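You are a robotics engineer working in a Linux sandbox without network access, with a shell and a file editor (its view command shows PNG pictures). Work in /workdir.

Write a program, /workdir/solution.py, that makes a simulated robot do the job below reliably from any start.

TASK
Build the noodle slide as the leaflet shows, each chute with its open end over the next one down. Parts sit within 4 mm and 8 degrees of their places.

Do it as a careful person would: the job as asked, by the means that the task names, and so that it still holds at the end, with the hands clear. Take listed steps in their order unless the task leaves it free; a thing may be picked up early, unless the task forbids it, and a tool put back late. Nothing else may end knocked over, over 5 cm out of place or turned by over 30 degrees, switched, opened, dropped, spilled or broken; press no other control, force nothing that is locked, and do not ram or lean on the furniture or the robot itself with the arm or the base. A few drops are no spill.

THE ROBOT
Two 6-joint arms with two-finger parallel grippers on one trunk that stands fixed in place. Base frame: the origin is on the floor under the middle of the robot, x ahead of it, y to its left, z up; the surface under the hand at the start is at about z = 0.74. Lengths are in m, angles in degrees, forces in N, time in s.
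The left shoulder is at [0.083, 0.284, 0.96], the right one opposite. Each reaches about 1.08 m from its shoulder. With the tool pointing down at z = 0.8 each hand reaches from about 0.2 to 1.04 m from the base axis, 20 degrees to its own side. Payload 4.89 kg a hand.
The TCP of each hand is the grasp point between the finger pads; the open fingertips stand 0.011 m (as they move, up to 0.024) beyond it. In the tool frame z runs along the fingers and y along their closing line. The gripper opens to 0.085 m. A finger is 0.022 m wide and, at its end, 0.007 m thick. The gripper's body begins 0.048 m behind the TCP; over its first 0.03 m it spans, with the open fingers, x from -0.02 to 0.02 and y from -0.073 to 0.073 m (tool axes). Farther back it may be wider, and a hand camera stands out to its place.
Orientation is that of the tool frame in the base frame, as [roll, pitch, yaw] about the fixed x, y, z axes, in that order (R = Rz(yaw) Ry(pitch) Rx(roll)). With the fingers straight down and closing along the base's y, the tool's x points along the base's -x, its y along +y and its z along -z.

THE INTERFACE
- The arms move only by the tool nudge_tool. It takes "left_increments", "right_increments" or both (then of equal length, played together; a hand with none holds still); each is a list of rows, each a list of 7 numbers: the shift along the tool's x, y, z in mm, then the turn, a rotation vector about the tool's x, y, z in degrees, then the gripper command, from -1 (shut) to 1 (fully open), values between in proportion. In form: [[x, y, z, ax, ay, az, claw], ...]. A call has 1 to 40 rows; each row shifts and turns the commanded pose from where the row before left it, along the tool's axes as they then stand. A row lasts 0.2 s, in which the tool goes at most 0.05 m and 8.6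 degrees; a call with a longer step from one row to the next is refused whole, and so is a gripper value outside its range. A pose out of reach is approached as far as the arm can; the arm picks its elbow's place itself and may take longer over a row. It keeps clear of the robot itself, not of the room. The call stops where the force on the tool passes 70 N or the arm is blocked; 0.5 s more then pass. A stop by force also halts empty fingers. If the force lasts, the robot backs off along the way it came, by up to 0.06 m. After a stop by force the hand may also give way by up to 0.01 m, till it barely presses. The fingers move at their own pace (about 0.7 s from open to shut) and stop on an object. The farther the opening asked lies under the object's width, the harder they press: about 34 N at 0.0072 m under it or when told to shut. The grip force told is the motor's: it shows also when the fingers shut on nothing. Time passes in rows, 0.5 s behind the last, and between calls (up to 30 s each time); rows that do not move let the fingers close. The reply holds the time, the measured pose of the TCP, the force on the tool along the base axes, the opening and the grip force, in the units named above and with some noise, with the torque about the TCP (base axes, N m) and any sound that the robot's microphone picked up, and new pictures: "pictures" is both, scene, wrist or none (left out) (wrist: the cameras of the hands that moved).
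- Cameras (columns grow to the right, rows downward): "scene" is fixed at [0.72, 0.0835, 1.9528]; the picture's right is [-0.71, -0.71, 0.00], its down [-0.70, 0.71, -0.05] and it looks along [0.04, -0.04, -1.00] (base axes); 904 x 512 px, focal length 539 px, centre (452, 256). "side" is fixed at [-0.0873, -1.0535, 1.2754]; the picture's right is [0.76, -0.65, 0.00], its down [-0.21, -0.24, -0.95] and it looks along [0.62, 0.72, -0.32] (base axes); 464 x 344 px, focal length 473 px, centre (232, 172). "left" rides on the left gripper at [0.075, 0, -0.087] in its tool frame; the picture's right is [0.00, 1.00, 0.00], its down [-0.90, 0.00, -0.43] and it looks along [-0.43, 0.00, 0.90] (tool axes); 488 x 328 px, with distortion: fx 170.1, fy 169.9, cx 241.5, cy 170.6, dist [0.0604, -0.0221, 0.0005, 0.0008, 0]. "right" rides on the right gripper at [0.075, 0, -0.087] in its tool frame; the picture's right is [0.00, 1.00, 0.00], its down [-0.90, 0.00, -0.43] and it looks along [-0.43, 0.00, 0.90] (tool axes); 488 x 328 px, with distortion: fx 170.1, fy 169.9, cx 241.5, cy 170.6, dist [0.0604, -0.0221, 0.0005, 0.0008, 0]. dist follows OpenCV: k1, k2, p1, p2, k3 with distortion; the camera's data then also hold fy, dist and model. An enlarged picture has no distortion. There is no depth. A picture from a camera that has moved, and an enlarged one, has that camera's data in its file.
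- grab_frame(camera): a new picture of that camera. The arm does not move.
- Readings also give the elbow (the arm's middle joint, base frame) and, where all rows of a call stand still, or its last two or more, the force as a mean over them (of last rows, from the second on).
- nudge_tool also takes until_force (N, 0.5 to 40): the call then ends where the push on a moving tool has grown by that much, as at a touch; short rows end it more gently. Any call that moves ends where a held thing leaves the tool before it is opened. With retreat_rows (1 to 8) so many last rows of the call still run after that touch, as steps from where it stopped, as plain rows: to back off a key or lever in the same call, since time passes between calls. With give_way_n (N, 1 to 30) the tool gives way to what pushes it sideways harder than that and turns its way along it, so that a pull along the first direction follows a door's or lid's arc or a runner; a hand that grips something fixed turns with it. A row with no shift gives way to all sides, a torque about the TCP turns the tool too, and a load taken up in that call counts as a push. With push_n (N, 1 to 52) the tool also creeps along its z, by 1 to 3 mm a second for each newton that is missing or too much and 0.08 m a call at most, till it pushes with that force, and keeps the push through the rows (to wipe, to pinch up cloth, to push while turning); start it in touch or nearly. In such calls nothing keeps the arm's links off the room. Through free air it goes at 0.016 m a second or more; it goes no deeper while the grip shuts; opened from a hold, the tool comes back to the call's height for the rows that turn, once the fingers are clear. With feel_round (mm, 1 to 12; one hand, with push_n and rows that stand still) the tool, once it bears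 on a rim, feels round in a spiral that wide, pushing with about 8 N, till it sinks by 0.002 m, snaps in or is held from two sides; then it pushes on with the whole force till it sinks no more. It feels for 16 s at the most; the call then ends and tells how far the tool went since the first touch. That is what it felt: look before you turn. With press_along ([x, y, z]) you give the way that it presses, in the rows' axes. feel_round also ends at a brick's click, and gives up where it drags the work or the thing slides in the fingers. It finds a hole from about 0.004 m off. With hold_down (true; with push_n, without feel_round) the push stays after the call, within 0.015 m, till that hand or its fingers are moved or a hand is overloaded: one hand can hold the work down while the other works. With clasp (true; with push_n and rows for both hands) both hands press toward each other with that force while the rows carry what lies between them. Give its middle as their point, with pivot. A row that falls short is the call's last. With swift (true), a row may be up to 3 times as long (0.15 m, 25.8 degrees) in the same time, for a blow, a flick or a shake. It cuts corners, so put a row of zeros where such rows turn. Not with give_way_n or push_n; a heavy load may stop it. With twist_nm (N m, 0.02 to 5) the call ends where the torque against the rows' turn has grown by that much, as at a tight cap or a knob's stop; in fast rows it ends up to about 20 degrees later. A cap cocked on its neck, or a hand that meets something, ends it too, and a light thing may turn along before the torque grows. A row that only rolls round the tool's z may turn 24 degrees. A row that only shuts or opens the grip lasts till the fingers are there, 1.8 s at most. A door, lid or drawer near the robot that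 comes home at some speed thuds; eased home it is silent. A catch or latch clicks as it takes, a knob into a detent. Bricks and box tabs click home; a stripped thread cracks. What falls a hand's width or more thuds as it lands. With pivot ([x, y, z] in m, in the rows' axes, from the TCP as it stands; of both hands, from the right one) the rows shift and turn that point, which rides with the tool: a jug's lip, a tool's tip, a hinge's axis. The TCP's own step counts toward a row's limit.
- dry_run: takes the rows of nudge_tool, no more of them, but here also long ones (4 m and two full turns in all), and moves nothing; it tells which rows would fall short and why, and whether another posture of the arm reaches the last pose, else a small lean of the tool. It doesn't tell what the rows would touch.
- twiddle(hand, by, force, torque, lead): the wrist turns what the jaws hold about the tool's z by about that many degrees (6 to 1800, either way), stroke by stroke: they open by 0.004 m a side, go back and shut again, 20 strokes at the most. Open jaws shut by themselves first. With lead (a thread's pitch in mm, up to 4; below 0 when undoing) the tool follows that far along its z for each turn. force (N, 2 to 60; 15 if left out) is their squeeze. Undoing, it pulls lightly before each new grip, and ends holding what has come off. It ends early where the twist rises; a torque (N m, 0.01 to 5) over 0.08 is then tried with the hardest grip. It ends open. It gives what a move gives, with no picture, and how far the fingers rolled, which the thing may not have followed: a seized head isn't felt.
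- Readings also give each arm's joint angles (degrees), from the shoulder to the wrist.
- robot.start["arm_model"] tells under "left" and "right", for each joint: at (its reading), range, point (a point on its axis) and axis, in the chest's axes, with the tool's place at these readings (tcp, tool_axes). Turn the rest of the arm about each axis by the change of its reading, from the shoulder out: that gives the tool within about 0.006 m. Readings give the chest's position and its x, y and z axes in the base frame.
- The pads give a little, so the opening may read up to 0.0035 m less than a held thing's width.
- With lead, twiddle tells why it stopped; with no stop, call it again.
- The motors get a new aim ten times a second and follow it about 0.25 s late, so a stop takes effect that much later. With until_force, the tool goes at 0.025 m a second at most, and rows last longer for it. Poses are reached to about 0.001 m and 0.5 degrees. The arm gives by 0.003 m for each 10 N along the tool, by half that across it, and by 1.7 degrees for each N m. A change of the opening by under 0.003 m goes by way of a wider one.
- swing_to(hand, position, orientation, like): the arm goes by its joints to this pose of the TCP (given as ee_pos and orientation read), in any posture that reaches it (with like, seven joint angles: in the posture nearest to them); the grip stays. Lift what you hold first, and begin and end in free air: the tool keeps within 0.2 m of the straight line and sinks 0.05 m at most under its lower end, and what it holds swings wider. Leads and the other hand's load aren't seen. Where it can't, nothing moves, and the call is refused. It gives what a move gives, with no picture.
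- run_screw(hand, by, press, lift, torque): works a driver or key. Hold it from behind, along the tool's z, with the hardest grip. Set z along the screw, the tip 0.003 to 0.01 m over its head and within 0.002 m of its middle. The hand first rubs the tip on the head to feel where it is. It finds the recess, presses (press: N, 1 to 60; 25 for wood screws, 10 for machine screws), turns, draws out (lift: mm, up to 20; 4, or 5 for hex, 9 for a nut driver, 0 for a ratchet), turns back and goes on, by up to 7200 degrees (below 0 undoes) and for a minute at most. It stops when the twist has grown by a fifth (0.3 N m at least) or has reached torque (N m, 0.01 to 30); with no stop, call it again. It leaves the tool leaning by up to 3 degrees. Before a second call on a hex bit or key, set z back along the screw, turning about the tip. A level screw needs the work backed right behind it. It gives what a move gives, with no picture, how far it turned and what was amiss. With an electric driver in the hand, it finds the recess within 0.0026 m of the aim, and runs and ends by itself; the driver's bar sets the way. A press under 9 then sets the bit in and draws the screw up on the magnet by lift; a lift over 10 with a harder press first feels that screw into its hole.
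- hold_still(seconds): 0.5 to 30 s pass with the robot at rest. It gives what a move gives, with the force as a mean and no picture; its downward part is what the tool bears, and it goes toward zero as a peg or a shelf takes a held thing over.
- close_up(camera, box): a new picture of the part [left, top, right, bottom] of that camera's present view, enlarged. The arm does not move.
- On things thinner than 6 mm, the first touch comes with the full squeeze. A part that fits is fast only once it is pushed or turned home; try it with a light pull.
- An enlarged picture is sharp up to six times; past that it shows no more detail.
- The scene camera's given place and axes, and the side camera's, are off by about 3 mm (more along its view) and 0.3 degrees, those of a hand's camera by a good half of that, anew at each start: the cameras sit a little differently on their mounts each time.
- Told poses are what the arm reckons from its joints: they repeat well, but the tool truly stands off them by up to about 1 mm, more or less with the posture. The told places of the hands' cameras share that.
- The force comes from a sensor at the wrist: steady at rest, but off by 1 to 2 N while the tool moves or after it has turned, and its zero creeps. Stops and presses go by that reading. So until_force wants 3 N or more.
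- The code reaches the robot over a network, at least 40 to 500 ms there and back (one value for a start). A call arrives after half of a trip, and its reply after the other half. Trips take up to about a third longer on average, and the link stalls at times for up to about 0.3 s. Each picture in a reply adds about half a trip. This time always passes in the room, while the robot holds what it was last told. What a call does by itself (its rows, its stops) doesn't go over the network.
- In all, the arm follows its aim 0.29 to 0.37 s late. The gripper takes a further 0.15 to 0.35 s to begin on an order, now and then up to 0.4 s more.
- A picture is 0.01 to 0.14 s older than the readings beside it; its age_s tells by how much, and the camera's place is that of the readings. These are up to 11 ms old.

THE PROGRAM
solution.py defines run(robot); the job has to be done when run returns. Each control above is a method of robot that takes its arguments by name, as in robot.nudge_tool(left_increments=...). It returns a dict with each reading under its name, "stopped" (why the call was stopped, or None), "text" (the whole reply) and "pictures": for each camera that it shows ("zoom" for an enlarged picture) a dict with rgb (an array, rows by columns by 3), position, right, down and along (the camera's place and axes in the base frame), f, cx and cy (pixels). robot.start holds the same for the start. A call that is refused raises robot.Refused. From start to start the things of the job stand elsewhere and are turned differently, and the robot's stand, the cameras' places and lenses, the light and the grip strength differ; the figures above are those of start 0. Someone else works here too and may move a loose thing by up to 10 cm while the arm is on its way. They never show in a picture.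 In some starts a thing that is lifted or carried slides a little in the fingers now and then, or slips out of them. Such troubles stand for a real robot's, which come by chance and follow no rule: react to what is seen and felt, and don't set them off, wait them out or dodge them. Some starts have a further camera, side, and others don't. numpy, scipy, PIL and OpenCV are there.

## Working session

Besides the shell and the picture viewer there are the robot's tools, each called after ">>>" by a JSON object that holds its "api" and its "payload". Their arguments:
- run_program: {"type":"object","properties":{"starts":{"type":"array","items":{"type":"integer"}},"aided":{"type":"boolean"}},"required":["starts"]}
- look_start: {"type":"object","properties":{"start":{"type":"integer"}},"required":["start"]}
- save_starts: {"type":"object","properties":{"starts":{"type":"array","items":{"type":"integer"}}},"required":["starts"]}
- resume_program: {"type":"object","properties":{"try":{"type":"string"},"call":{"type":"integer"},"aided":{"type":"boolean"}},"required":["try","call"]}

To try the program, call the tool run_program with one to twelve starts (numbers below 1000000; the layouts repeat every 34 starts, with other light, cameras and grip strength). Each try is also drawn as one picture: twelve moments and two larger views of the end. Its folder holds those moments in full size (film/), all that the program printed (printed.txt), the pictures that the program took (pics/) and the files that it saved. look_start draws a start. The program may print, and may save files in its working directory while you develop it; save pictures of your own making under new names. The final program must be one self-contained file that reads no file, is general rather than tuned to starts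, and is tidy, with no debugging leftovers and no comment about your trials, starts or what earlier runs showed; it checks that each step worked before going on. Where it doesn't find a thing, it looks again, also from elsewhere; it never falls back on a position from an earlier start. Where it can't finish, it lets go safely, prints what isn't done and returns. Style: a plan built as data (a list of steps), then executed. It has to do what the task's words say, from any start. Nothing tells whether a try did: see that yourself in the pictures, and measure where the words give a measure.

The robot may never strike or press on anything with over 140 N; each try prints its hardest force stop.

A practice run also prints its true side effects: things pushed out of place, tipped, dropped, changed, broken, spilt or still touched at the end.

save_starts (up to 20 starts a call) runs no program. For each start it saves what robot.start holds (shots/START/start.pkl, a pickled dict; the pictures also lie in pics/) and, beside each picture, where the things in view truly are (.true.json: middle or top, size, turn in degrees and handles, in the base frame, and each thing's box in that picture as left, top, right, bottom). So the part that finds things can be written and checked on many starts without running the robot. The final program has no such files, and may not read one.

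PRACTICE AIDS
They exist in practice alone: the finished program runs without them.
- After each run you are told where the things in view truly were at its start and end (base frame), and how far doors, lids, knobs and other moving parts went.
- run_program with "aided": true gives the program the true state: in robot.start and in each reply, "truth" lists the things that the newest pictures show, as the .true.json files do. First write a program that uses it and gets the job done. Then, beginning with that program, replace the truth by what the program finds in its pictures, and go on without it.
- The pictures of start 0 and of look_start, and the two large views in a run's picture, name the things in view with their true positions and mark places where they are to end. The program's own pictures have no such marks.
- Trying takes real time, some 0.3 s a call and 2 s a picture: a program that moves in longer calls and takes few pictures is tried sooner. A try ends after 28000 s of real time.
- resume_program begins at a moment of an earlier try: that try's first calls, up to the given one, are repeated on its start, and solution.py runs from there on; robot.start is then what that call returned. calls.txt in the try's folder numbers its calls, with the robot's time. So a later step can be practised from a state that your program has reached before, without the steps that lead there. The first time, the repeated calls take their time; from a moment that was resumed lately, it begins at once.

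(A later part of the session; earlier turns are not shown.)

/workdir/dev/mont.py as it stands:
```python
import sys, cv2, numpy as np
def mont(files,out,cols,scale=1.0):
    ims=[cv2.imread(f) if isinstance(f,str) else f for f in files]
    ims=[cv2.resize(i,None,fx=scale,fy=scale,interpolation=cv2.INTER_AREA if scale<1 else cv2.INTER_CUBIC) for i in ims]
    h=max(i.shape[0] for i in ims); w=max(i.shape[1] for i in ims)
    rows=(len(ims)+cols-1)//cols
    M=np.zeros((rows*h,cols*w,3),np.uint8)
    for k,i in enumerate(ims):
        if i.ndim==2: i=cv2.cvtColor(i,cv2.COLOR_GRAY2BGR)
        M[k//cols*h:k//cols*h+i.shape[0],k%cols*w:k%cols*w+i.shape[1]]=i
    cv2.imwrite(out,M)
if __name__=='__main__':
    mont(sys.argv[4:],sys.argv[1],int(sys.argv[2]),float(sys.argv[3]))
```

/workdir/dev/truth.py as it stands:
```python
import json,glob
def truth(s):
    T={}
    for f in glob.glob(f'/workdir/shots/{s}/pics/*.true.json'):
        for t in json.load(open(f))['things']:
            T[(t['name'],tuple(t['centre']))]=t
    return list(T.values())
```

```bash
cd /workdir && sed -n 340,660p src/60_job.py
```

```text
            quality, pose = best_of(refine(part.shape, start, views, spread(10, 15), screens, reach=8, spin=True)
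                                    for start in [pose] + starts)
        if quality * exposure(part.shape, pose, views, screens) > 0.4:
            part.pose, part.inspected = pose, True
            return views
        self.loose.remove(part)
        self.refuted.append(part)
        self.add_parts(arm.look())
        if self.missing(kind):
            raise Setback(f'a {kind.name} is not where it was')
        return None

    def choose(self, parts, goals, arms, spots):
        """The next carry for one of the parts: to a goal if one can be made, else to one of the spots."""
        for headroom in (10 * MM, 0):
            chooser = Chooser(arms, self.arms, self.obstacles_without, self.is_bare, self.banned, headroom)
            plan = None if goals is None else chooser.direct(parts, goals)
            plan = plan or next(filter(None, (chooser.relayed(part, goals, spots) for part in parts)), None)
            if plan:
                return plan
        return None

    def fetch(self, plan, goals, spots):
        """Go to the part of a planned carry and take it up; the carry as it then stands, or None."""
        arm, part = plan.arm, plan.part
        arm.opening = plan.grip.opening
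        self.travel(arm, part.pose @ plan.grip.pose @ BACKED_OFF)
        views = self.inspect(arm, part)
        plan = views and self.choose([part], goals, [arm], spots)
        if plan:
            self.take(arm, part, plan.grip, views)
        return plan

    def take(self, arm, part, grip, views):
        """Come down round a part, looking on the way, shut the fingers and lift it."""
        tool, name = part.pose @ grip.pose, part.kind.name
        self.banned.append(tool)
        arm.opening = grip.opening
        self.travel(arm, tool @ BACKED_OFF)
        arm.way_out = arm.pose
        screens, tilt = self.screens(part), 0.15 if tilt_of(part.pose) < 1 else 3
        for back, stride in ((40, 8), (6, 4), (0, 2)):
            if arm.follow([part.pose @ grip.pose @ shift(z=-back * MM)], stride * MM, 2, until_force=6):
                raise Setback(f'the fingers met something near the {name}')
            if back:
                views = views + [arm.look(part.corners)]
                pose = fit(part.shape, part.pose, views, spread(3, (tilt, tilt, 3)), screens=screens, reach=3)
                if agreement(part.shape, pose, views[-1:], screens) < 0.3:
                    raise Setback(f'the {name} is not between the fingers')
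                part.pose = pose
        arm.set_opening(0)
        if abs(arm.width - grip.width) > 6 * MM or arm.width < 0.8 * MM:
            raise Setback(f'the fingers did not shut on the {name} as they should')
        if part.kind is WHEEL and not self.stands:
            self.stands.append(Thing(WHEEL, part.pose))
        part.ride_on(arm)
        part.local = shift(y=-(part.local @ grip.pose)[1, 3]) @ part.local
        arm.load, arm.grip, arm.way_out = part, grip, None
        arm.follow([shift(z=part.kind.depth + 15 * MM) @ arm.pose], 6 * MM)
        self.banned.pop()

    # ------------------------------------------------------------ placing a part

    def check_hold(self, arm):
        """Measure how the load sits in the fingers."""
        part = arm.load
        views = [arm.look(around(part.corners, 2 * MM))]
        pads, slipped = arm.pose @ shift(z=12 * MM), spread((5, 1, 5), (4, 8, 6))
        firm = refine(part.shape, part.pose, views, spread((0.7, 0.4, 0.7), (0.7, 0.7, 2)), (), pads, 2.5)
        loose = refine(part.shape, part.pose, views, slipped, (), pads, 6)
        if max(firm.quality, loose.quality) < 0.55 or gap(loose.pose, firm.pose)[1] > 3:
            slips = [shift(x * MM, 0, z * MM) @ turn(Y_AXIS, angle)
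                     for x, z, angle in itertools.product((-8, 0, 8), (0, 10), (-25, 0, 25))]
            starts = [pads @ slip @ inverse(pads) @ part.pose for slip in slips + [turn(X_AXIS, a) for a in (-12, 12)]]
            loose = best_of([loose] + [refine(part.shape, start, views, slipped, (), pads, 6, True) for start in starts])
            loose = best_of([loose, refine(part.shape, loose.pose, views, slipped, (), pads, 6)])
        quality, pose = loose if loose.quality > firm.quality + 0.04 else firm
        if quality < 0.3:
            raise Setback(f'the {part.kind.name} does not show in the fingers')
        part.pose = pose

    def handiest(self, arm, goals):
        """The goal that the load can best be brought to as it is held, or None."""
        part = arm.load
        tools = goals @ inverse(part.local)
        costs = awkwardness(arm, tools, part.kind.depth + 15 * MM)
        costs += np.abs(arm.linkage.solve(tools)[0] - arm.linkage.solve(arm.pose)[0]).max(1) / 250
        obstacles = self.obstacles_without(part)
        for k in np.argsort(costs)[:np.isfinite(costs).sum()]:
            if all(obstacles.allow(arm, tools[k] @ shift(z=-back * MM), arm.grip.opening, MM, floor=TABLE)
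                   for back in (0, 25, 50, 75)):
                return goals[k]
        return None

    def goal_on(self, arm, seat):
        goal = self.handiest(arm, seat @ arm.load.kind.twins)
        if goal is None:
            raise Setback(f'the {arm.load.kind.name} cannot be put in place as it is held')
        return goal

    def viewpoint(self, arm, goal):
        """A pose near a goal from which the camera sees the seat past the load."""
        part = arm.load
        tool = goal @ inverse(part.local)
        marks = carry(goal, np.r_[circle(9, 12, count=8), circle(15, 0, count=8)] * MM)
        held = carry(inverse(arm.eye), np.concatenate([Gripper.at(arm.width).faces, carry(part.local, part.shape.faces)]))
        others = faces_of(t for t in (*self.built.values(), self.leaflet)
                          if t and np.linalg.norm(t.pose[:2, 3] - goal[:2, 3]) > 10 * MM)
        others = np.concatenate(others + [held[:0]])
        options = []
        for rise, aside, heading in itertools.product((18, 35, 55), (15, 30, 45, 65), range(0, 360, 30)):
            pose = shift(*carry(turn(Z_AXIS, heading), np.array([aside, 0, rise]) * MM)) @ shift(z=part.kind.depth) @ tool
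            seen = carry(inverse(pose @ arm.eye), marks)
            lost = hidden(seen, np.concatenate([held, carry(inverse(pose @ arm.eye), others)]))
            lost |= (np.abs(seen[:, :2]) > seen[:, 2:] * (1.2, 0.85)).any(1)
            options.append((300 * lost.mean() + aside + 0.7 * rise, len(options), pose))
        obstacles = Obstacles(self.things())
        for *_, pose in sorted(options):
            if obstacles.allow(arm, pose, arm.width, 10 * MM, part):
                return pose
        raise Setback(f'there is no room to bring the {part.kind.name} near its place')

    def measure_seat(self, arm, step):
        """The pose that a step's part is to take, as this hand's camera sees it."""
        if not self.follow_base([arm.look(past_load=True)]):
            raise Setback('the base is not where it was')
        seat, under = self.place_of(step), steps_under(step)
        if step.site not in PEGS:
            return seat
        views = [arm.look(carry(seat, around(PEG.corners, 14 * MM)), past_load=True)]
        if not under:
            return fit(PEG, seat, views, spread((0.7, 0.7, 0.01), 0.01), screens=self.screens(self.base), reach=2)
        post = self.built[under[-1]]
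        quality, pose = refine(post.shape, post.pose, views, spread((1.5, 1.5, 0.02), (0.1, 0.1, 2)),
                               self.screens(post), reach=3)
        if quality < 0.3:
            raise Setback(f'the post on the {step.site} does not show')
        top = levelled(pose @ shift(z=post.kind.height)) @ turn(Z_AXIS, step.facing)
        return between(top, shift(*(top - seat)[:3, 3]) @ seat, 0.6)

    def lower(self, arm, goal, depth):
        """Bring the load straight down to a pose, gently; how far short of it the load stopped."""
        tool = goal @ inverse(arm.load.local)
        if not any(arm.follow([shift(z=depth + above * MM) @ tool], 4 * MM, 2, until_force=5) for above in (8, 4, 1.5)):
            for force in (5, 8):
                arm.follow([shift(z=-1 * MM) @ tool], 1.5 * MM, 2, until_force=force)
                if not 2 * MM < arm.load.pose[2, 3] - goal[2, 3] < depth - 3 * MM:
                    break
        return arm.load.pose[2, 3] - goal[2, 3]

    def release(self, arm):
        """Open the fingers and draw the hand back."""
        arm.load.ride_on(None)
        arm.load, arm.way_out = None, arm.pose @ BACKED_OFF
        self.withdraw(arm)

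    def withdraw(self, arm):
        arm.set_opening(min(max(arm.opening, arm.width + 12 * MM * (arm.opening == 0)), FULL_OPENING))
        way_out, arm.way_out = arm.way_out, None
        arm.follow([between(arm.pose, way_out, 0.4)], 6 * MM, 0)
        arm.follow([way_out], 12 * MM, 2)

    def mount(self, arm, step):
        """Put the load on its seat, and see that it sits there."""
        part, depth = arm.load, arm.load.kind.depth
        self.banned.append(self.goal_on(arm, self.place_of(step)) @ inverse(part.local))
        for offsets in ([(0, 0)], [(0, 0)], circle(2, 0, count=6)[:, :2]):
            self.travel(arm, self.viewpoint(arm, self.goal_on(arm, self.place_of(step))))
            seat = self.measure_seat(arm, step)
            self.check_hold(arm)
            goal = self.goal_on(arm, seat)
            above = shift(z=depth + 15 * MM) @ goal @ inverse(part.local)
            self.travel(arm, above)
            if any(self.lower(arm, shift(x * MM, y * MM) @ goal, depth) < 2.8 * MM for x, y in offsets):
                self.banned.pop()
                self.release(arm)
                part.pose = seat
                return self.confirm(arm, step, part)
            arm.follow([above], 5 * MM)
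        raise Setback(f'the {part.kind.name} does not go onto the {step.site}')

    def confirm(self, arm, step, part):
        """Count a part as built if pictures show it on its seat."""
        views = [arm.look(around(part.corners, 4 * MM))]
        if not self.sits(part, views) and not self.sits(part, views + self.views_round(arm, part)):
            raise Setback(f'the {part.kind.name} does not sit on the {step.site}')
        self.loose.remove(part)
        self.record(step, part)

    def set_down(self, arm, stage):
        """Put the load on the bare table."""
        part = arm.load
        self.travel(arm, shift(z=30 * MM) @ stage @ inverse(part.local))
        self.check_hold(arm)
        if self.lower(arm, stage, 0) > 5 * MM:
            raise Setback(f'the {part.kind.name} met something on its way down')
        self.release(arm)
        part.pose = stage

    # ------------------------------------------------------------ the steps

    def do(self, step):
        """Carry a part to the step's place, by way of the table where one grip will not do."""
        for _ in range(8):
            parts = [part for part in self.loose if part.kind is step.kind]
            if not parts:
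                raise Setback(f'no {step.kind.name} is to be seen')
            goals, spots = self.place_of(step) @ step.kind.twins, self.free_spots()
            plan = self.choose(parts, goals, self.arms, spots)
            if plan is None:
                self.make_room(parts, goals[0])
            elif plan := self.fetch(plan, goals, spots):
                if plan.stage is None:
                    return self.mount(plan.arm, step)
                self.set_down(plan.arm, plan.stage)
        raise Setback(f'no {step.kind.name} could be brought to the {step.site}')

    def make_room(self, parts, goal):
        """Look at the wanted parts from close by, or else move away a loose part near them or their goal."""
        for part in [part for part in parts if not part.inspected]:
            arm = self.arm_near(part.middle)
            pose = self.lookout(arm, part.middle, 0.09, 0)
            if pose is not None:
                self.travel(arm, pose)
                return self.inspect(arm, part)
        wanted = np.concatenate([part.corners for part in parts] + [carry(goal, parts[0].shape.corners)])
        gaps = {part: Obstacles([part]).distance(wanted) for part in self.loose if part not in parts}
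        if not any(self.move_aside(part) for part in sorted(gaps, key=gaps.get) if gaps[part] < 0.07):
            raise Setback(f'no grip is free on a {parts[0].kind.name}')

    def still_to_come(self):
        return [Thing(step.kind, self.place_of(step)) for step in self.to_do()]

    def clear_round_slide(self):
        """Move out the loose parts that lie on the base or that the growing slide would shut in."""
        later = Obstacles([t for t in self.things() if t not in self.loose + self.stands] + self.still_to_come()[:-1])
        chooser = Chooser(self.arms, self.arms, lambda part: later, self.is_bare)
        for part in [part for part in self.loose if part.kind is not self.to_do()[0].kind]:
            if self.on_base(part.middle) or not chooser.is_handy(part):
                self.move_aside(part)

    def move_aside(self, part):
        """Put a part on an open spot if a way can be found; tells whether one was."""
        spots = self.free_spots()
        slide = Obstacles([t for t in self.things() if t not in self.loose + self.stands] + self.still_to_come())
        room = np.minimum(slide.tree.query(spots)[0] - 0.03, Obstacles(self.loose).tree.query(spots)[0])
        spots = spots[room >= min(0.06, np.percentile(room, 80))] if len(spots) else spots
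        plan = part.kind is not WHEEL and self.choose([part], None, self.arms, spots)
        if plan and (taken := self.fetch(plan, None, spots)):
            self.set_down(taken.arm, taken.stage)
        return bool(plan)

    def resting_poses(self, part):
        """Sets of poses in which a part could be left: on its stand, upright on a free spot, or as it hangs."""
        yield from (stand.pose @ WHEEL.twins for stand in self.stands if part.kind is WHEEL)
        spots = sorted(self.free_spots(), key=lambda spot: math.dist(spot, part.middle))
        chooser = Chooser((), (), self.obstacles_without, self.is_bare)
        for rest in (part.kind.rests[0], part.pose):
            low = carry(rest, part.shape.corners)[:, 2].min()
            centred = shift(*-carry(rest, part.shape.middle)[:2], -low) @ rest
            for spot in spots[::3]:
                stages = [shift(*spot) @ spin @ centred for spin in turns(Z_AXIS, 30)]
                yield np.reshape([stage for stage in stages if chooser.fits_at(part, stage)], (-1, 4, 4))

    def put_away(self, arm):
        """Get rid of the load, gently."""
        part = arm.load
        arm.follow([shift(z=part.kind.depth + 10 * MM) @ arm.pose], 5 * MM)
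        for stages in self.resting_poses(part):
            stage = self.handiest(arm, stages) if len(stages) else None
            if stage is not None:
                self.travel(arm, shift(z=50 * MM) @ stage @ inverse(part.local))
                arm.follow([shift(z=-20 * MM) @ stage @ inverse(part.local)], 3 * MM, 2, until_force=4)
                return self.release(arm)
        raise Setback(f'there is no free spot for the {part.kind.name}')

    def free_hands(self):
        """After a setback, set down what is held and draw the hands out from among the parts."""
        for arm in self.arms:
            if arm.load and arm.holds():
                self.put_away(arm)
            elif arm.load:
                self.loose.remove(arm.load)
                arm.load = None
                arm.follow([shift(z=20 * MM) @ arm.pose], 6 * MM)
            elif arm.way_out is not None:
                self.withdraw(arm)

    def round(self):
        """Take stock and build what is left; tells whether the slide was found complete."""
        self.free_hands()
        self.survey()
        steps = self.to_do()
        if steps:
            self.clear_round_slide()
        for step in steps:
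            self.do(step)
        return not steps


def run(robot):
    job = Job(robot)
    most, vain = 0, 0
    while vain < PATIENCE:
        try:
            if job.round():
                break
        except (Setback, robot.Refused) as setback:
            print('Setback:', setback)
        most, vain = (len(job.built), 0) if len(job.built) > most else (most, vain + 1)
    for action in (job.free_hands, *(functools.partial(job.park, arm) for arm in job.arms)):
        try:
            action()
        except (Setback, robot.Refused) as setback:
            print('Could not draw back:', setback)
    if job.to_do():
        print('Not done:', ', '.join(f'{step.kind.name} on the {step.site}' for step in job.to_do()))
```

```bash
cd /workdir && cat dev/plan_test.py dev/drops.py dev/debug.py dev/sub.py dev/brief.sh dev/show.py; ls runs; ls runs/*017* | head -30
```

```text
from util import *
import time,types
TN={'long post':LONG_POST,'short post':SHORT_POST,'chute':CHUTE,'spout':SPOUT,'water wheel':WHEEL,'noodle slide base':BASE}
def world(s):
    f=f'/workdir/dev/w{s}.pkl'
    st=pickle.load(open(f'/workdir/shots/{s}/start.pkl','rb')); v=View(st['pictures']['scene']); v.balance(FOREGROUND)
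    if not os.path.exists(f):
        T=find_table(v); out=[]
        for t in truth(s):
            k=TN[t['name']]; out.append((k.name,at(*t['centre'],t['yaw'])@turn(Y_AXIS,-t['tilt'] if k is CHUTE else 0)@shift(*-k.shape.middle)))
        l=find_large(v,LEAFLET,T); out.append(('leaflet',l))
        F=find_parts(v,[CUP],T,v.paint(np.zeros_like(v.blind),LEAFLET.shape.hulls,l),lambda p:TABLE+.002)
        out.append(('cup',max(F,key=lambda f:f[0])[2])); pickle.dump((T,out),open(f,'wb'))
    T,out=pickle.load(open(f,'rb'))
    return st,v,T,[Thing(KN[n],P) for n,P in out]
def why(job,part,goals):
    k=part.kind; O=Obstacles(job.things(part)); print('  ',k.name,desc(part.pose),'->',desc(goals[0]))
    for label,poses in (('take',[part.pose]),('give',goals[:4])):
      for arm in job.arms:
        R=collections.Counter()
        for P in poses:
            c=awkwardness(arm,P@k.grip_poses,k.depth+.015)
            for i in np.nonzero(np.isfinite(c))[0]:
                g=k.grips[i]; T=P@g.pose
                if not suits(k,g): R['self']+=1; continue
                if has_room(arm,O,k,P,g,0): R['OK']+=1; R['min']=min(R.get('min',99),round(c[i]+g.cost,1)); continue
                q=arm.linkage.solve(T)[0]; G=Gripper.at(g.opening); d=G.distances(carry(inverse(T),O.points))
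                if d.min()<.003: R['body%d'%(d.argmin()//2)]+=1
                elif carry(T,G.corners)[:,2].min()<LOW+.001: R['floor']+=1
                elif O.clearance(arm,q,g.opening,floor=TABLE)<.003: R['link']+=1
                else: R['back']+=1
        print('     ',label,arm.side,dict(R))
class Sim(Job):
    def inspect(s,arm,part): return [0]
    def take(s,arm,part,grip,views):
        tool=part.pose@grip.pose; arm.opening=grip.opening; s.travel(arm,tool@BACKED_OFF); arm.follow([tool]); arm.opening=0; arm.width=grip.width
        if part.kind is WHEEL and not s.stands: s.stands.append(Thing(WHEEL,part.pose))
        part.ride_on(arm); arm.load,arm.grip=part,grip; arm.follow([shift(z=part.kind.depth+.015)@arm.pose])
        s.out.append('%s:%s%d%s'%(part.kind.name[:2],arm.side[0],180-tilt_of(tool),'/w%d/c%.0f'%(grip.width*1000,grip.cost) if grip.cost>1.5 else ''))
    def check_hold(s,arm): pass
    def measure_seat(s,arm,step): return s.place_of(step)
    def confirm(s,arm,step,part): s.loose.remove(part); s.record(step,part)
    def set_down(s,arm,stage): s.out[-1]+='>(%d,%d)'%tuple(stage[:2,3]*1000); Job.set_down(s,arm,stage)
    def is_bare(s,points):
        p=points.reshape(-1,3); ok=((p[:,:2]>s.table[0]+.015)&(p[:,:2]<s.table[1]-.015)).all(1)
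        b=carry(inverse(s.base.pose),p); ok&=(abs(b[:,0])>.156)|(abs(b[:,1])>.108); ok&=p[:,0]<1.01
        for x,y in s.trays: ok&=(abs(p[:,0]-x)>.163)|(abs(p[:,1]-y)>.128)
        ok&=cKDTree(s.first).query(p[:,:2])[0]>.004
        return ok.reshape(points.shape[:-1])
def send(arm,twists,**k):
    for t in twists:
        arm.pose=arm.pose@from_twist(t)
        if not arm.linkage.solve(arm.pose)[1]:
            q=arm.linkage.solve(arm.pose)[0]
            if q[2]<3 or abs(q[5])>175: arm.bad=q.round()
    if arm.opening: arm.width=arm.opening
    return False
Arm.send=send
def make(s,seed=0):
    st,v,T,things=world(s); job=Sim(types.SimpleNamespace(start=st)); job.table=T; job.out=[]
    job.base=[t for t in things if t.kind is BASE][0]; job.base.pose=levelled(job.base.pose,TABLE); job.leaflet=[t for t in things if t.kind is LEAFLET][0]
    job.loose=[t for t in things if t.kind.grips]; w=[t for t in things if t.kind is WHEEL][0].pose
    job.trays=[(T[0,0]+.21,T[0,1]+.26),(T[0,0]+.21,T[0,1]+.89)]
    for t in job.loose:
        if t.kind is CUP: t.pose=at(*t.pose[:2,3],.742)
    R=np.random.default_rng(seed*100+s)
    def clear(t):
        P=carry(t.pose,t.shape.cloud); O=Obstacles([u for u in job.things(t)]); b=carry(inverse(job.base.pose),P)
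        return O.distance(P)>.012 and (t is job.base or not ((abs(b[:,0])<.16)&(abs(b[:,1])<.112)).any()) and P[:,0].min()>T[0,0] and not (lambda l:((l[:,0]>0)&(abs(l[:,1])<.22)).any())(carry(inverse(job.leaflet.pose),P))
    def rand(t):
        while 1:
            t.pose=at(R.uniform(T[0,0]+.03,T[0,0]+.5),R.uniform(T[0,1]+.05,T[0,1]+.6) if t.kind in(CHUTE,SPOUT) else R.uniform(T[0,1]+.55,T[0,1]+1.28),TABLE,R.uniform(0,360))
            if clear(t) and min(np.linalg.norm(t.pose[:2,3]-(.083,y)) for y in(.284,-.284))<1.0: break
    if seed:
        yaw=R.choice([-90,90,0,180],p=[.4,.2,.2,.2])+R.uniform(-6,6); flat=abs(math.sin(math.radians(yaw)))>.5
        job.base.pose=at(T[0,0]+(R.uniform(.22,.285) if flat else R.uniform(.19,.23)),T[0,1]+.585+R.uniform(-.03,.03)*(1 if flat else 2.5),TABLE,yaw)
        job.leaflet.pose=shift(max(0,job.base.corners[:,0].max()+.012-job.leaflet.pose[0,3]))@job.leaflet.pose
    for k in KINDS:
        while job.missing(k): job.loose.append(Thing(k,np.eye(4))); rand(job.loose[-1])
    for t in job.loose:
        if seed and t.kind is not WHEEL and (not clear(t) or R.random()<.3): rand(t)
    job.first=np.concatenate([carry(t.pose,t.shape.cloud)[:,:2] for t in job.loose])
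    for a in job.arms: a.pose=a.rest; a.wall=T[1,1]
    return job
def play(job,tag):
    t0=time.time(); step=None
    try:
        job.clear_round_slide(); job.out.append('|')
        for step in job.to_do(): job.do(step)
    except Setback as e:
        print(tag,'FAIL',e,step and step.site,'base',desc(job.base.pose),' '.join(job.out[-3:]))
        if os.environ.get('WHY') and step:
            for p in [p for p in job.loose if p.kind is step.kind][:2]: why(job,p,job.place_of(step)@step.kind.twins)
        return
    odd=[o for o in job.out if '/' in o or '>' in o or o=='|' or int(o[4:])>45]
    print(tag,'ok %.0fs'%(time.time()-t0),' '.join(odd),*[a.bad for a in job.arms if hasattr(a,'bad')],flush=True)
if __name__=='__main__':
    for a in sys.argv[1:]:
        s,seed=map(int,(a+'.0').split('.')[:2]); play(make(s,seed),a)

# ======== practice only: let go of the load on the way, to exercise the recovery
_R = {}
_travel = Job.travel
def _tr(self, arm, goal):
    if 'rng' not in _R:
        _R['rng'] = np.random.default_rng(int(self.robot.start['pictures']['scene']['rgb'].sum()) + _SALT); _R['next'] = _R['rng'].integers(_FIRST, 16)
    _R['on'] = arm.load is not None and len(self.built) >= _R['next'] and gap(arm.pose, goal)[0] > 0.08
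    if _R['on']: _R['next'] = len(self.built) + _R['rng'].integers(1, 3)
    try: _travel(self, arm, goal)
    finally: _R['on'] = False
Job.travel = _tr
_send = Arm.send
def _sd(self, twists, **options):
    if not _R.get('on'): return _send(self, twists, **options)
    _R['on'] = False; k = int(_R['rng'].integers(0, min(len(twists), 36) - 2)); wide = min(2 * (self.width + 0.012) / FULL_OPENING - 1, 1)
    rows = [[*map(float, t[:3] / MM), *map(float, np.degrees(t[3:])), -1.0 if i < k else float(wide)] for i, t in enumerate(twists[:k + 4])]
    self.read(self.robot.nudge_tool(**{self.side + '_increments': rows}))
    _log('DROP', self.load.kind.name, _d(self.load.pose))
    return _send(self, [np.zeros(6)] * 2) or _send(self, [np.zeros(6)] * 2)
Arm.send = _sd


# ======== development logging (not part of the final program)
import time as _time, traceback as _tb, pickle as _pickle
_S = {'t': 0, 'n': 0, 'truth': {}, 'force': {}}
def _d(P): return '(%.1f %.1f %.1f y%.1f t%.1f)' % (*(P[:3, 3] * 1000), math.degrees(math.atan2(P[1, 0], P[0, 0])), tilt_of(P))
def _tw(T):
    t = to_twist(T); return '[%.1f %.1f %.1f | %.1f %.1f %.1f]' % (*(t[:3] * 1000), *np.degrees(t[3:]))
_LOG = []; _LOOKS = []
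def _log(*a):
    line = ' '.join(['%4d %5.0f' % (_S['n'], _S['t']), *map(str, a)]); _LOG.append(line)
    if a[0] in ('END',): print(line[:150])
    open('log.txt', 'a').write(line + '\n')
class _Robot:
    def __init__(s, r): s._r = r; s.start = r.start; s.Refused = r.Refused
    def __getattr__(s, name):
        f = getattr(s._r, name)
        def g(**k):
            _S['n'] += 1
            r = f(**k); _S['t'] = r.get('time_s', _S['t'])
            for side in ('left', 'right'):
                if side + '_contact_force' in r: _S['force'][side] = r[side + '_contact_force']
            if r.get('truth'): _S['truth'] = r['truth']
            if r.get('stopped') and 'as much as was asked' not in r['stopped']: _log('   stopped:', r['stopped'])
            if 'sound' in r.get('text', '') or 'heard' in r.get('text', ''): _log('   text:', [l for l in r['text'].split('\n') if 'sound' in l or 'heard' in l])
            return r
        return g
def _true(thing):
    c = [t for t in _S['truth'] or [] if t['name'].endswith(thing.kind.name)]
    if not c: return ''
    t = min(c, key=lambda t: np.linalg.norm(thing.middle - t['centre'])); P = thing.pose
    dy = (math.degrees(math.atan2(P[1, 0], P[0, 0])) - t['yaw'] + 180) % 360 - 180
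    if thing.kind.height: dy = (dy + 45) % 90 - 45
    return 'ERR %s y%.1f t%.1f/%d' % (np.round((thing.middle - t['centre']) * 1000, 1), dy, tilt_of(P), t['tilt'])
def _wrap(cls, name, after):
    f = getattr(cls, name)
    def g(self, *a, **k):
        _S['q'] = []; t = _time.process_time(); r = f(self, *a, **k); after(self, r, _time.process_time() - t, *a); return r
    setattr(cls, name, g)
_refine = refine
def refine(*a, **k):
    r = _refine(*a, **k); _S.setdefault('q', []).append(round(float(r[0]), 2)); _S['lastq'] = _S.get('lastq', [])[-3:] + [r]; return r
_wrap(Job, 'survey', lambda s, r, t: _log('survey %.0fs' % t, 'base', _d(s.base.pose), 'leaflet', s.leaflet and _d(s.leaflet.pose), 'missing', [k.name for k in KINDS if s.missing(k)], 'built', len(s.built), 'odd', [(p.kind.name, _d(p.pose), _true(p)) for p in s.loose if tilt_of(p.pose) > 3 or s.on_base(p.middle)]))
_wrap(Job, 'calibrate', lambda s, r, t: _log('mounts', *[_tw(a.mount) for a in s.arms], _tw(s.scene_mount), [a.gains.round(2) for a in s.arms]))
_wrap(Job, 'choose', lambda s, r, t, *a: _log('  choose %.1fs' % t, r and (r.arm.side, r.part.kind.name, _d(r.part.pose), 'w%d c%.1f slant %.0f' % (r.grip.width * 1000, r.grip.cost, 180 - tilt_of(r.part.pose @ r.grip.pose)), r.stage is not None and _d(r.stage))))
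_wrap(Job, 'inspect', lambda s, r, t, arm, p: _log('  inspect', r and len(r), _S['q'], _d(p.pose), _true(p)))
_wrap(Job, 'take', lambda s, r, t, arm, p, g, v: _log('  took w%.1f' % (arm.width * 1000), _tw(p.local @ g.pose)))
_wrap(Job, 'check_hold', lambda s, r, t, arm: _log('  hold', _S['q'][:2], len(_S['q']) > 2 and max(_S['q']), 'w%.1f' % (arm.width * 1000), _tw(arm.load.local @ arm.grip.pose), 'loose', _tw(inverse(arm.pose) @ _S['lastq'][-1][1] @ arm.grip.pose), _true(arm.load)))
_wrap(Job, 'measure_seat', lambda s, r, t, arm, st: _log('  seat', _S['q'], 'base', _d(s.base.pose), r is not None and _tw(inverse(s.base.pose) @ r @ turn(Z_AXIS, -st.facing))))
_wrap(Job, 'lower', lambda s, r, t, arm, goal, d: _log('  lower short %.1f' % (r * 1000), 'off', _tw(inverse(goal) @ arm.load.pose), 'F', _S['force'][arm.side]))
_wrap(Job, 'confirm', lambda s, r, t, arm, st, p: _log('BUILT', st.number, st.kind.name, st.site, _S['q'], _tw(inverse(s.place_of(st)) @ _S['lastq'][-1][1]), _true(p)))
_wrap(Job, 'audit', lambda s, r, t: _log('audit', _S['q'], len(s.built)))
_wrap(Job, 'put_away', lambda s, r, t, arm: _log('put away'))
_wrap(Job, 'set_down', lambda s, r, t, arm, st: _log('  set down', _d(st)))
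_init = Setback.__init__
def _setback(self, *a):
    _init(self, *a); _log('SETBACK', *a, _S.get('q', [])[:4], _S.get('lastq') and _d(_S['lastq'][-1][1]))
Setback.__init__ = _setback
_run = run
def run(robot):
    t = _time.process_time()
    try: _run(_Robot(robot))
    except Exception: _LOG.append(_tb.format_exc()); print(_tb.format_exc()[-500:])
    _log('END', 'cpu %.0f' % (_time.process_time() - t), 'built', len(_S['job'].built))
    open('log.txt', 'w').write('\n'.join(_LOG) + '\n'); _pickle.dump(_LOOKS, open('looks.pkl', 'wb'))
import sys as _sys
_jinit = Job.__init__
def _ji(self, r): _jinit(self, r); _S['job'] = self
Job.__init__ = _ji
_look = Arm.look
def _lk(self, *a, **k):
    v = _look(self, *a, **k); j = _S['job']; f = _sys._getframe(1)
    role = lambda t: 'held' if t.carrier in j.arms else 'loose' if t in j.loose else 'fixed'
    _LOOKS.append(dict(n=_S['n'], by=f.f_code.co_name, side=self.side, width=self.width, mount=self.mount, gains=self.gains, pose=self.pose,
                       truth=_S['truth'], past=k.get('past_load'), things=[(t.kind.name, t.pose, role(t)) for t in [j.base, j.leaflet, *j.loose, *j.built.values()] if t]))
    return v
Arm.look = _lk
def sub(p,*pairs):
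    s=open('/workdir/'+p).read()
    for a,b in pairs:
        assert s.count(a)==1,(p,a,s.count(a))
        s=s.replace(a,b)
    open('/workdir/'+p,'w').write(s)
def cut(p,a,b,new):
    s=open('/workdir/'+p).read(); assert s.count(a)==1,(p,a,s.count(a)); i=s.index(a); j=len(s) if b is None else s.index(b,i)
    open('/workdir/'+p,'w').write(s[:i]+new+s[j:])
#!/bin/bash
# brief log from the first DROP on
sed -n '/DROP/,$p' runs/$1_start$2/log.txt | grep -v "  seat\|  lower short -\?[01]\.\|  took\|^.\{11\}audit" | sed -e 's/base ([^)]*) leaflet ([^)]*) //' -e 's/\(BUILT[^[]*\).*/\1/' -e 's/ loose \[[^]]*\]//' | cut -c1-${3:-190}
from util import *
ims=[]
for a in sys.argv[1:]:
    r,s,ns=a.split('/'); L=looks(r,s)
    for n in ns.split(','):
        lo,hi=map(int,(n.split('-')*2)[:2]); ims+=[overlay(L[k],1.2) for k in sorted(L) if lo<=k<=hi]
mont(ims,'dev/o.png',min(3,len(ims)),1)
002_start0
003_start1
004_start0
005_start0
006_start0
007_start0
008_start0
008_start13
008_start5
009_start0
010_start0
011_start0
011_start5
012_start0
012_start1
012_start3
012_start7
013_start0
013_start15
013_start16
013_start3
013_start7
013_start9
014_start13
014_start14
014_start15
014_start16
014_start2
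014_start4
014_start5
014_start8
015_start10
015_start11
015_start12
015_start17
015_start18
015_start19
015_start34
015_start37
015_start6
015_start8
016_start35
016_start36
016_start38
016_start39
016_start40
016_start41
016_start42
016_start43
016_start44
016_start45
016_start49
016_start52
017_start46
017_start47
017_start48
017_start50
017_start51
017_start53
017_start68
017_start69
017_start70
017_start71
runs/017_start46:
calls.txt
film
film.png
log.txt
looks.pkl
pics
printed.txt
solution.py

runs/017_start47:
calls.txt
film
film.png
log.txt
looks.pkl
pics
printed.txt
solution.py

runs/017_start48:
calls.txt
film
film.png
log.txt
looks.pkl
pics
printed.txt
solution.py
```

View /workdir/start0/pics/000_scene.png

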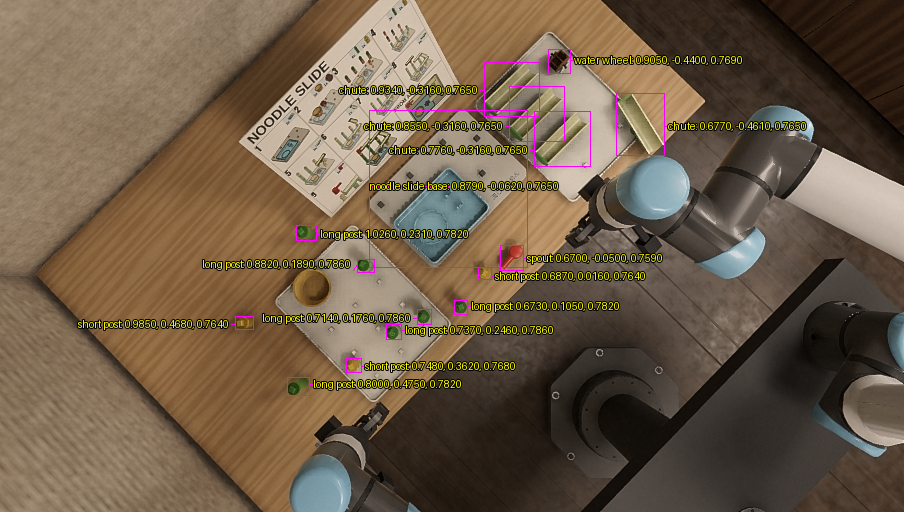

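```bash
cd /workdir && grep -B3 -A2 "is not in the fingers" runs/01[2-6]*/log.txt | cut -c1-230; cat dev/util.py | cut -c1-220
```

```text
runs/013_start9/log.txt- 226   427   choose 0.0s ('right', 'short post', '(693.5 -53.2 742.0 y-7.0 t0.1)', 'w26 c0.0 slant 0', False)
runs/013_start9/log.txt- 233   439   took w26.0 [-0.2 -0.0 0.3 | -0.0 0.0 -0.4]
runs/013_start9/log.txt- 234   443    stopped: stopped in row 14 (right hand): the held thing left the tool; the commanded pose is now the measured one
runs/013_start9/log.txt: 234   443 SETBACK the short post is not in the fingers [] (693.5 -53.2 742.0 y-7.0 t0.1)
runs/013_start9/log.txt- 248   468 audit [0.7, 0.68, 0.69, 0.71, 0.67, 0.7, 0.02] 6
runs/013_start9/log.txt- 248   468 survey 3s base (850.3 -97.8 740.1 y-92.4 t0.0) leaflet (1036.0 -78.2 745.1 y0.6 t1.3) missing [] built 6 odd [('short post', '(762.0 -86.0 768.4 y50.6 t89.0)')]
--
runs/014_start5/log.txt- 384   715   choose 0.0s ('right', 'chute', '(1018.2 -218.1 746.4 y175.7 t16.1)', 'w4 c5.7 slant 29', False)
runs/014_start5/log.txt- 390   731   inspect 3 [0.75, 0.75, 0.78, 0.78, 0.78] (1019.8 -218.7 744.4 y175.5 t16.3) ERR [-0.6  0.4  0.7] y-0.5 t16.3/16
runs/014_start5/log.txt- 390   731   choose 0.0s ('right', 'chute', '(1019.8 -218.7 744.4 y175.5 t16.3)', 'w4 c5.7 slant 29', False)
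runs/014_start5/log.txt: 398   748 SETBACK the chute is not in the fingers [] (1019.8 -218.7 744.4 y175.5 t16.3)
runs/014_start5/log.txt- 399   748    stopped: stopped in row 1 (right hand): the held thing left the tool; the commanded pose is now the measured one
runs/014_start5/log.txt- 399   748 SETBACK the right arm was stopped: stopped in row 1 (right hand): the held thing left the tool; the commanded pose is now the measured one [] (1019.8 -218.7 744.4 y175.5 t16.3)
--
runs/016_start39/log.txt-  78   149   choose 0.0s ('left', 'cup', '(932.6 416.8 744.1 y0.0 t0.1)', 'w6 c0.0 slant 8', False)
runs/016_start39/log.txt-  86   162   took w4.8 [0.6 0.0 1.7 | 0.9 -0.4 -0.1]
runs/016_start39/log.txt-  87   164    stopped: stopped in row 8 (left hand): the held thing left the tool; the commanded pose is now the measured one
runs/016_start39/log.txt:  87   164 SETBACK the cup is not in the fingers [] (932.6 416.8 744.0 y-0.7 t0.0)
runs/016_start39/log.txt- 101   187 audit [0.57, 0.04] 1
runs/016_start39/log.txt- 101   187 survey 2s base (849.1 49.2 740.0 y-88.6 t0.0) leaflet (1004.3 42.3 744.6 y1.8 t1.2) missing [] built 1 odd [('chute', '(987.6 -329.9 746.8 y-91.5 t16.3)'), ('chute', '(1018.3 -219.4 745.6 y175.5
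--
runs/016_start45/log.txt-  50    79   choose 0.0s ('right', 'water wheel', '(903.9 -390.9 767.9 y-90.2 t0.0)', 'w44 c0.5 slant 0', False)
runs/016_start45/log.txt-  58    98   took w43.7 [0.1 0.0 -0.1 | -0.3 -0.1 0.2]
runs/016_start45/log.txt-  59   101    stopped: stopped in row 11 (right hand): the held thing left the tool; the commanded pose is now the measured one
runs/016_start45/log.txt:  59   101 SETBACK the water wheel is not in the fingers [] (903.9 -390.8 767.9 y89.8 t0.0)
runs/016_start45/log.txt-  74   128 audit [0.03] 0
runs/016_start45/log.txt-  76   133 survey 5s base (845.6 6.2 740.1 y-86.6 t0.0) leaflet (1041.1 6.2 739.3 y4.4 t0.1) missing [] built 0 odd []
import sys,json,glob,importlib,os
sys.path.insert(0,'/workdir/dev')
import numpy as np, cv2
from mont import mont
from truth import truth
src=''.join(open(f).read() for f in sorted(glob.glob('/workdir/src/*.py')))
open('/workdir/dev/sol.py','w').write(src)
import sol
from sol import *
def loadpic(f):
    if not f.startswith('/') and not f.startswith(('runs','shots')):
        r,n=f.split('/'); f=glob.glob(f'/workdir/runs/{int(r):03d}_*/pics/{int(n):03d}_*.png')[0][:-4]
    p=json.load(open(f+'.json')); p['rgb']=cv2.imread(f+'.png')[...,::-1].copy(); return p
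def draw(view,items,scale=2,screens=(),crop=None):
    im=cv2.resize(np.clip(view.image[...,::-1]*1.1,0,255).astype('u1'),None,fx=scale,fy=scale,interpolation=cv2.INTER_CUBIC)
    allp=[]
    for shape,pose in items:
        o=Outline(shape,pose,view,screens,most=700)
        px=view.pixels(carry(pose,o.points)); allp.append(px)
        for p in px: cv2.circle(im,tuple(np.rint((p+.5)*scale-.5).astype(int).tolist()),1 if scale>=2 else 0,(255,0,255),-1)
    if crop:
        px=np.concatenate(allp)
        if len(px):
            c=(px.min(0)+px.max(0))/2*scale; h=max((px.max(0)-px.min(0)).max()*scale/2+15,30)
            im=cv2.resize(cv2.getRectSubPix(im,(int(2*h),int(2*h)),tuple(map(float,c))),(crop,crop),interpolation=cv2.INTER_AREA)
        else: im=np.zeros((crop,crop,3),'u1')
    return im
def at(x,y,z,yaw=0): return shift(x,y,z)@turn(Z_AXIS,yaw)
def desc(P): return '%.1f %.1f %.1f yaw %.1f tilt %.1f'%(*(P[:3,3]*1000),math.degrees(math.atan2(P[1,0],P[0,0])),tilt_of(P))
MOUNT=np.eye(4); MOUNT[:3]=np.array([[0,1,0],[-.9023,0,-.4311],[-.4311,0,.9023],[.075,0,-.087]]).T
def handview(n,w=0.085,mount=np.eye(4)):
    v=View(loadpic(n),mount); v.tool=v.told@inverse(MOUNT); v.w=w
    v.paint(v.blind,Gripper.at(w).hulls[:-1],v.tool); v.blind=cv2.dilate(v.blind,np.ones((3,3),'u1'),iterations=int(v.f*0.003/0.1))
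    return v
PAL=np.array([(0,0,0),(0,160,0),(150,230,200),(0,230,255),(0,0,255),(20,50,110),(255,120,0),(70,70,70),(230,230,230),(150,120,170)],'u1')
REGION=np.array([(x,y,0.75) for x in (.62,1.0) for y in (-.55,.55)])
def scene(d,n=4):
    w=loadpic(f'{d}/pics/{n:03d}_scene'); tiles=[loadpic(f'{d}/pics/{k:03d}_zoom') for k in range(n+1,n+10)]
    v=View(stitch(w,tiles,3)); v.balance(REGION); return v
def topdown(v,img,res=1.0,x=(1.2,.57),y=(.7,-.75)):
    X,Y=np.meshgrid(np.arange(*x,-res*MM),np.arange(*y,-res*MM),indexing='ij')
    return cv2.remap(img,v.pixels(np.stack([X,Y,0*X+.75],-1)).astype('f4'),None,cv2.INTER_NEAREST)
def bgr(v): return np.clip(v.image[...,::-1]*1.1,0,255).astype('u1')
def rundir(r,s=None): return glob.glob(f'/workdir/runs/{int(r):03d}_start{"*" if s is None else s}')[0]
def zooms(d):
    calls=[int(l.split()[0]) for l in open(d+'/calls.txt') if 'close_up' in l]
    fs=sorted(glob.glob(d+'/pics/*_zoom.png'),key=lambda f:int(os.path.basename(f).split('_')[0]))
    return dict(zip(calls[::-1],[f[:-4] for f in fs][::-1]))
import pickle
KN={k.name:k for k in KINDS+[BASE,LEAFLET]}
def looks(r,s):
    d=rundir(r,s); Z=zooms(d); L={l['n']:l for l in pickle.load(open(d+'/looks.pkl','rb'))}
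    for n,l in L.items(): l['file']=Z.get(n)
    return L
def replay(l):
    v=View(loadpic(l['file']),l['mount'],l['gains']); v.paint(v.blind,Gripper.at(l['width']).hulls[:-1],l['pose'])
    T=[]
    for name,P,role in l['things']:
        t=Thing(KN[name],P); t.role=role; T.append(t)
        if role=='held' and l['past']: v.paint(v.blind,t.shape.hulls,P)
    v.blind=cv2.dilate(v.blind,np.ones((3,3)),iterations=round(v.f/60)); return v,T
def overlay(l,scale=1.3):
    v,T=replay(l); im=draw(v,[(t.shape,t.pose) for t in T if t.kind is not LEAFLET],scale,faces_of(T))
    cv2.putText(im,'%d %s %s'%(l['n'],l['by'],l['side']),(4,16),0,.55,(255,255,255),2); return im
def mosaics(r,s):
    d=rundir(r,s); fs=sorted(glob.glob(d+'/pics/*.png'),key=lambda f:int(os.path.basename(f).split('_')[0])); out=[]
    for i,f in enumerate(fs):
        if f.endswith('_scene.png') and i>0 and not os.path.basename(f).startswith('000'):
            w=loadpic(f[:-4]); tiles=[]
            for g in fs[i+1:]:
                if not g.endswith('_zoom.png'): break
                p=json.load(open(g[:-4]+'.json'))
                if abs(p['position'][2]-w['position'][2])>1e-3: break
                tiles.append(loadpic(g[:-4]))
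            if tiles:
                v=View(stitch(w,tiles,3)); v.balance(FOREGROUND); yield v
```

```bash
cd /workdir && for s in 46 47 48 50 51 53 68 69 70 71; do echo "== $s"; grep -A12 "DROP" runs/017_start$s/log.txt | grep "DROP\|survey" | sed -e 's/base ([^)]*) leaflet ([^)]*) //' | cut -c1-200; done
```

```text
== 46
 197   353 DROP short post (794.6 381.9 831.3 y-50.5 t0.6)
 212   377 survey 3s missing [] built 6 odd [('short post', '(752.7 459.8 756.0 y148.5 t90.4)', 'ERR [-1.8  0.2  2.9] y-0.5 t90.4/90')]
 247   448 DROP long post (776.6 305.1 839.2 y-20.2 t0.7)
 262   473 survey 3s missing [] built 7 odd [('short post', '(752.7 459.8 756.0 y148.5 t90.4)', 'ERR [-1.8  0.2  2.9] y-0.5 t90.4/90')]
 319   576 DROP short post (913.0 233.7 897.9 y-4.7 t0.3)
 334   602 survey 2s missing [] built 9 odd [('short post', '(752.7 459.8 756.0 y148.5 t90.4)', 'ERR [-1.8  0.2  2.9] y-0.5 t90.4/90')]
 785  1658 DROP chute (818.7 -301.7 823.7 y8.1 t0.5)
 800  1683 survey 3s missing [] built 11 odd []
 857  1787 DROP chute (904.0 -60.4 913.8 y-90.6 t0.2)
 872  1814 survey 3s missing [] built 13 odd [('chute', '(926.7 -99.3 769.0 y-112.5 t77.5)', 'ERR [-3.   0.4  2.3] y-0.5 t77.5/77')]
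== 47
 315   564 DROP chute (729.9 -435.7 889.4 y24.1 t0.2)
 330   588 survey 3s missing [] built 11 odd []
 365   662 DROP chute (820.6 -163.4 915.2 y-127.7 t0.3)
 380   689 survey 3s missing [] built 12 odd []
 402   731 survey 3s missing [] built 12 odd [('chute', '(800.3 -431.8 745.4 y25.6 t16.7)', 'ERR [-1.1  0.1  1.7] y-0.4 t16.7/16')]
 464   857 DROP chute (856.3 -83.9 928.9 y179.3 t0.2)
 479   885 survey 3s missing [] built 14 odd [('chute', '(891.1 -185.8 779.0 y-178.5 t175.7)', 'ERR [-0.1 -2.3 -1.9] y0.5 t175.7/177')]
 494   914 survey 2s missing [] built 14 odd [('chute', '(892.0 -185.9 781.5 y-178.9 t176.5)', 'ERR [ 0.6 -1.6  0.5] y0.1 t176.5/177')]
== 48
 322   584 DROP chute (752.2 -78.1 801.3 y136.9 t0.2)
 338   611 survey 3s missing [] built 11 odd []
 395   712 DROP chute (911.5 -105.2 892.1 y-122.0 t3.3)
 411   739 survey 4s missing [] built 13 odd [('chute', '(903.6 -170.5 746.5 y-141.0 t19.6)', 'ERR [ 0.1  0.3 -1.8] y-0.0 t19.6/20')]
 451   832 DROP chute (786.6 -184.2 884.2 y92.3 t3.6)
 467   860 survey 3s missing [] built 14 odd [('chute', '(804.0 -218.2 756.9 y-99.9 t78.0)', 'ERR [-0.6  1.1 -0.4] y-1.9 t78.0/77')]
 484   894 survey 2s missing [] built 14 odd [('chute', '(804.7 -219.0 756.1 y-97.8 t76.6)', 'ERR [-0.1  0.6 -0.2] y0.2 t76.6/77')]
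== 50
 195   347 DROP long post (682.4 267.8 837.1 y17.3 t0.3)
 259   521 survey 4s missing ['long post'] built 5 odd []
 318   644 DROP long post (690.8 -20.1 872.6 y-2.1 t0.1)
 381   813 survey 4s missing ['long post'] built 7 odd [('long post', '(739.7 35.0 755.3 y167.4 t89.5)', 'ERR [-2.2  2.   2.7] y0.4 t89.5/90')]
== 51
 174   301 DROP long post (829.9 10.2 837.7 y22.0 t0.3)
 192   332 survey 3s missing [] built 5 odd [('long post', '(788.8 49.3 770.6 y99.3 t92.5)', 'ERR [ 20.2   9.  -26.3] y7.3 t92.5/51')]
 227   400 DROP short post (762.8 6.4 830.8 y-67.5 t0.2)
 249   442 survey 4s missing [] built 6 odd [('short post', '(707.1 70.4 756.6 y-89.2 t91.7)', 'ERR [ 0.1 -0.8  2.9] y-0.2 t91.7/90'), ('long post', '(705.1 -289.0 755.1 y170.8 t89.1)', 'ERR [-152.1  
 285   515 DROP long post (930.0 99.3 857.1 y-0.6 t0.3)
 308   568 survey 4s missing [] built 7 odd [('short post', '(707.1 70.4 756.6 y-89.2 t91.7)', 'ERR [ 0.1 -0.8  2.9] y-0.2 t91.7/90'), ('long post', '(987.0 127.8 756.3 y-2.5 t90.8)', 'ERR [-0.8 -1.1 
 336   636 survey 3s missing [] built 7 odd [('short post', '(707.1 70.4 756.6 y-89.2 t91.7)', 'ERR [ 0.1 -0.8  2.9] y-0.2 t91.7/90'), ('long post', '(987.0 127.8 756.3 y-2.5 t90.8)', 'ERR [-0.8 -1.1 
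 360   695 survey 4s missing [] built 7 odd [('short post', '(707.1 70.4 756.6 y-89.2 t91.7)', 'ERR [ 0.1 -0.8  2.9] y-0.2 t91.7/90'), ('long post', '(987.0 127.8 756.3 y-2.5 t90.8)', 'ERR [-0.8 -1.1 
== 53
 394   662 DROP chute (836.5 71.7 950.4 y179.0 t0.5)
 423   735 survey 7s missing [] built 11 odd [('chute', '(855.2 55.6 758.6 y132.2 t15.5)', 'ERR [-1.   0.8  1. ] y0.2 t15.5/16'), ('short post', '(774.9 -73.3 758.4 y135.4 t95.8)', 'ERR [ 47.6 -81.3 -
== 68
 338   649 DROP short post (925.8 141.0 985.3 y-49.0 t4.8)
 353   676 survey 3s missing [] built 10 odd [('short post', '(936.5 189.2 755.6 y19.3 t89.5)', 'ERR [ 0.4  0.6 -2.2] y19.3 t89.5/89')]
 378   738 survey 2s missing [] built 10 odd [('short post', '(935.4 188.6 758.1 y18.9 t89.4)', 'ERR [-0.9 -0.1  0.3] y18.9 t89.4/89')]
 931  2148 DROP chute (964.8 -236.4 823.3 y-149.3 t4.9)
 946  2176 survey 4s missing [] built 12 odd []
1003  2284 DROP chute (888.5 -95.6 912.7 y-89.5 t0.8)
1018  2312 survey 5s missing [] built 14 odd [('chute', '(845.9 -27.9 767.5 y108.1 t73.2)', 'ERR [  6.   -1.7 -31.2] y-2.9 t73.2/59')]
== 69
 261   479 DROP long post (858.6 59.0 866.3 y-9.0 t0.7)
 276   506 survey 3s missing [] built 8 odd []
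 336   636 DROP short post (801.8 -23.7 856.8 y5.3 t0.4)
 351   664 survey 2s missing [] built 10 odd [('short post', '(937.2 -5.5 769.4 y-55.4 t91.5)', 'ERR [-0.5 -0.2  1.8] y-0.4 t91.5/90')]
 367   714 survey 3s missing [] built 10 odd [('short post', '(937.2 -4.9 767.2 y-54.7 t91.1)', 'ERR [-0.4  0.2 -0.2] y0.3 t91.1/90')]
== 70
 194   350 DROP long post (912.6 -69.5 836.9 y4.6 t0.2)
 209   378 survey 3s missing [] built 5 odd [('long post', '(879.9 -24.6 754.9 y6.1 t0.1)', 'ERR [0.9 0.4 0.9] y0.1 t0.1/0')]
 268   485 DROP long post (831.1 258.7 868.9 y47.8 t4.8)
 283   510 survey 3s missing [] built 7 odd [('long post', '(860.2 348.1 756.7 y-101.1 t91.4)', 'ERR [ 2.   0.1 -1.3] y-1.1 t91.4/90')]
== 71
 234   462 DROP short post (865.9 191.1 831.2 y-2.6 t0.2)
 248   491 survey 3s missing [] built 6 odd [('chute', '(665.5 -86.4 745.7 y-102.4 t16.5)', 'ERR [-0.8  1.1  1.9] y0.6 t16.5/16')]
 283   572 DROP long post (924.9 353.4 846.8 y-63.9 t0.9)
 297   599 survey 3s missing [] built 7 odd [('chute', '(665.5 -86.4 745.7 y-102.4 t16.5)', 'ERR [-0.8  1.1  1.9] y0.6 t16.5/16')]
 331   669 DROP long post (885.9 232.5 954.5 y-73.7 t0.8)
 345   696 survey 3s missing [] built 8 odd [('chute', '(665.5 -86.4 745.7 y-102.4 t16.5)', 'ERR [-0.8  1.1  1.9] y0.6 t16.5/16'), ('long post', '(712.2 273.0 754.8 y143.7 t89.0)', 'ERR [-0.1 -0.  -1.
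```

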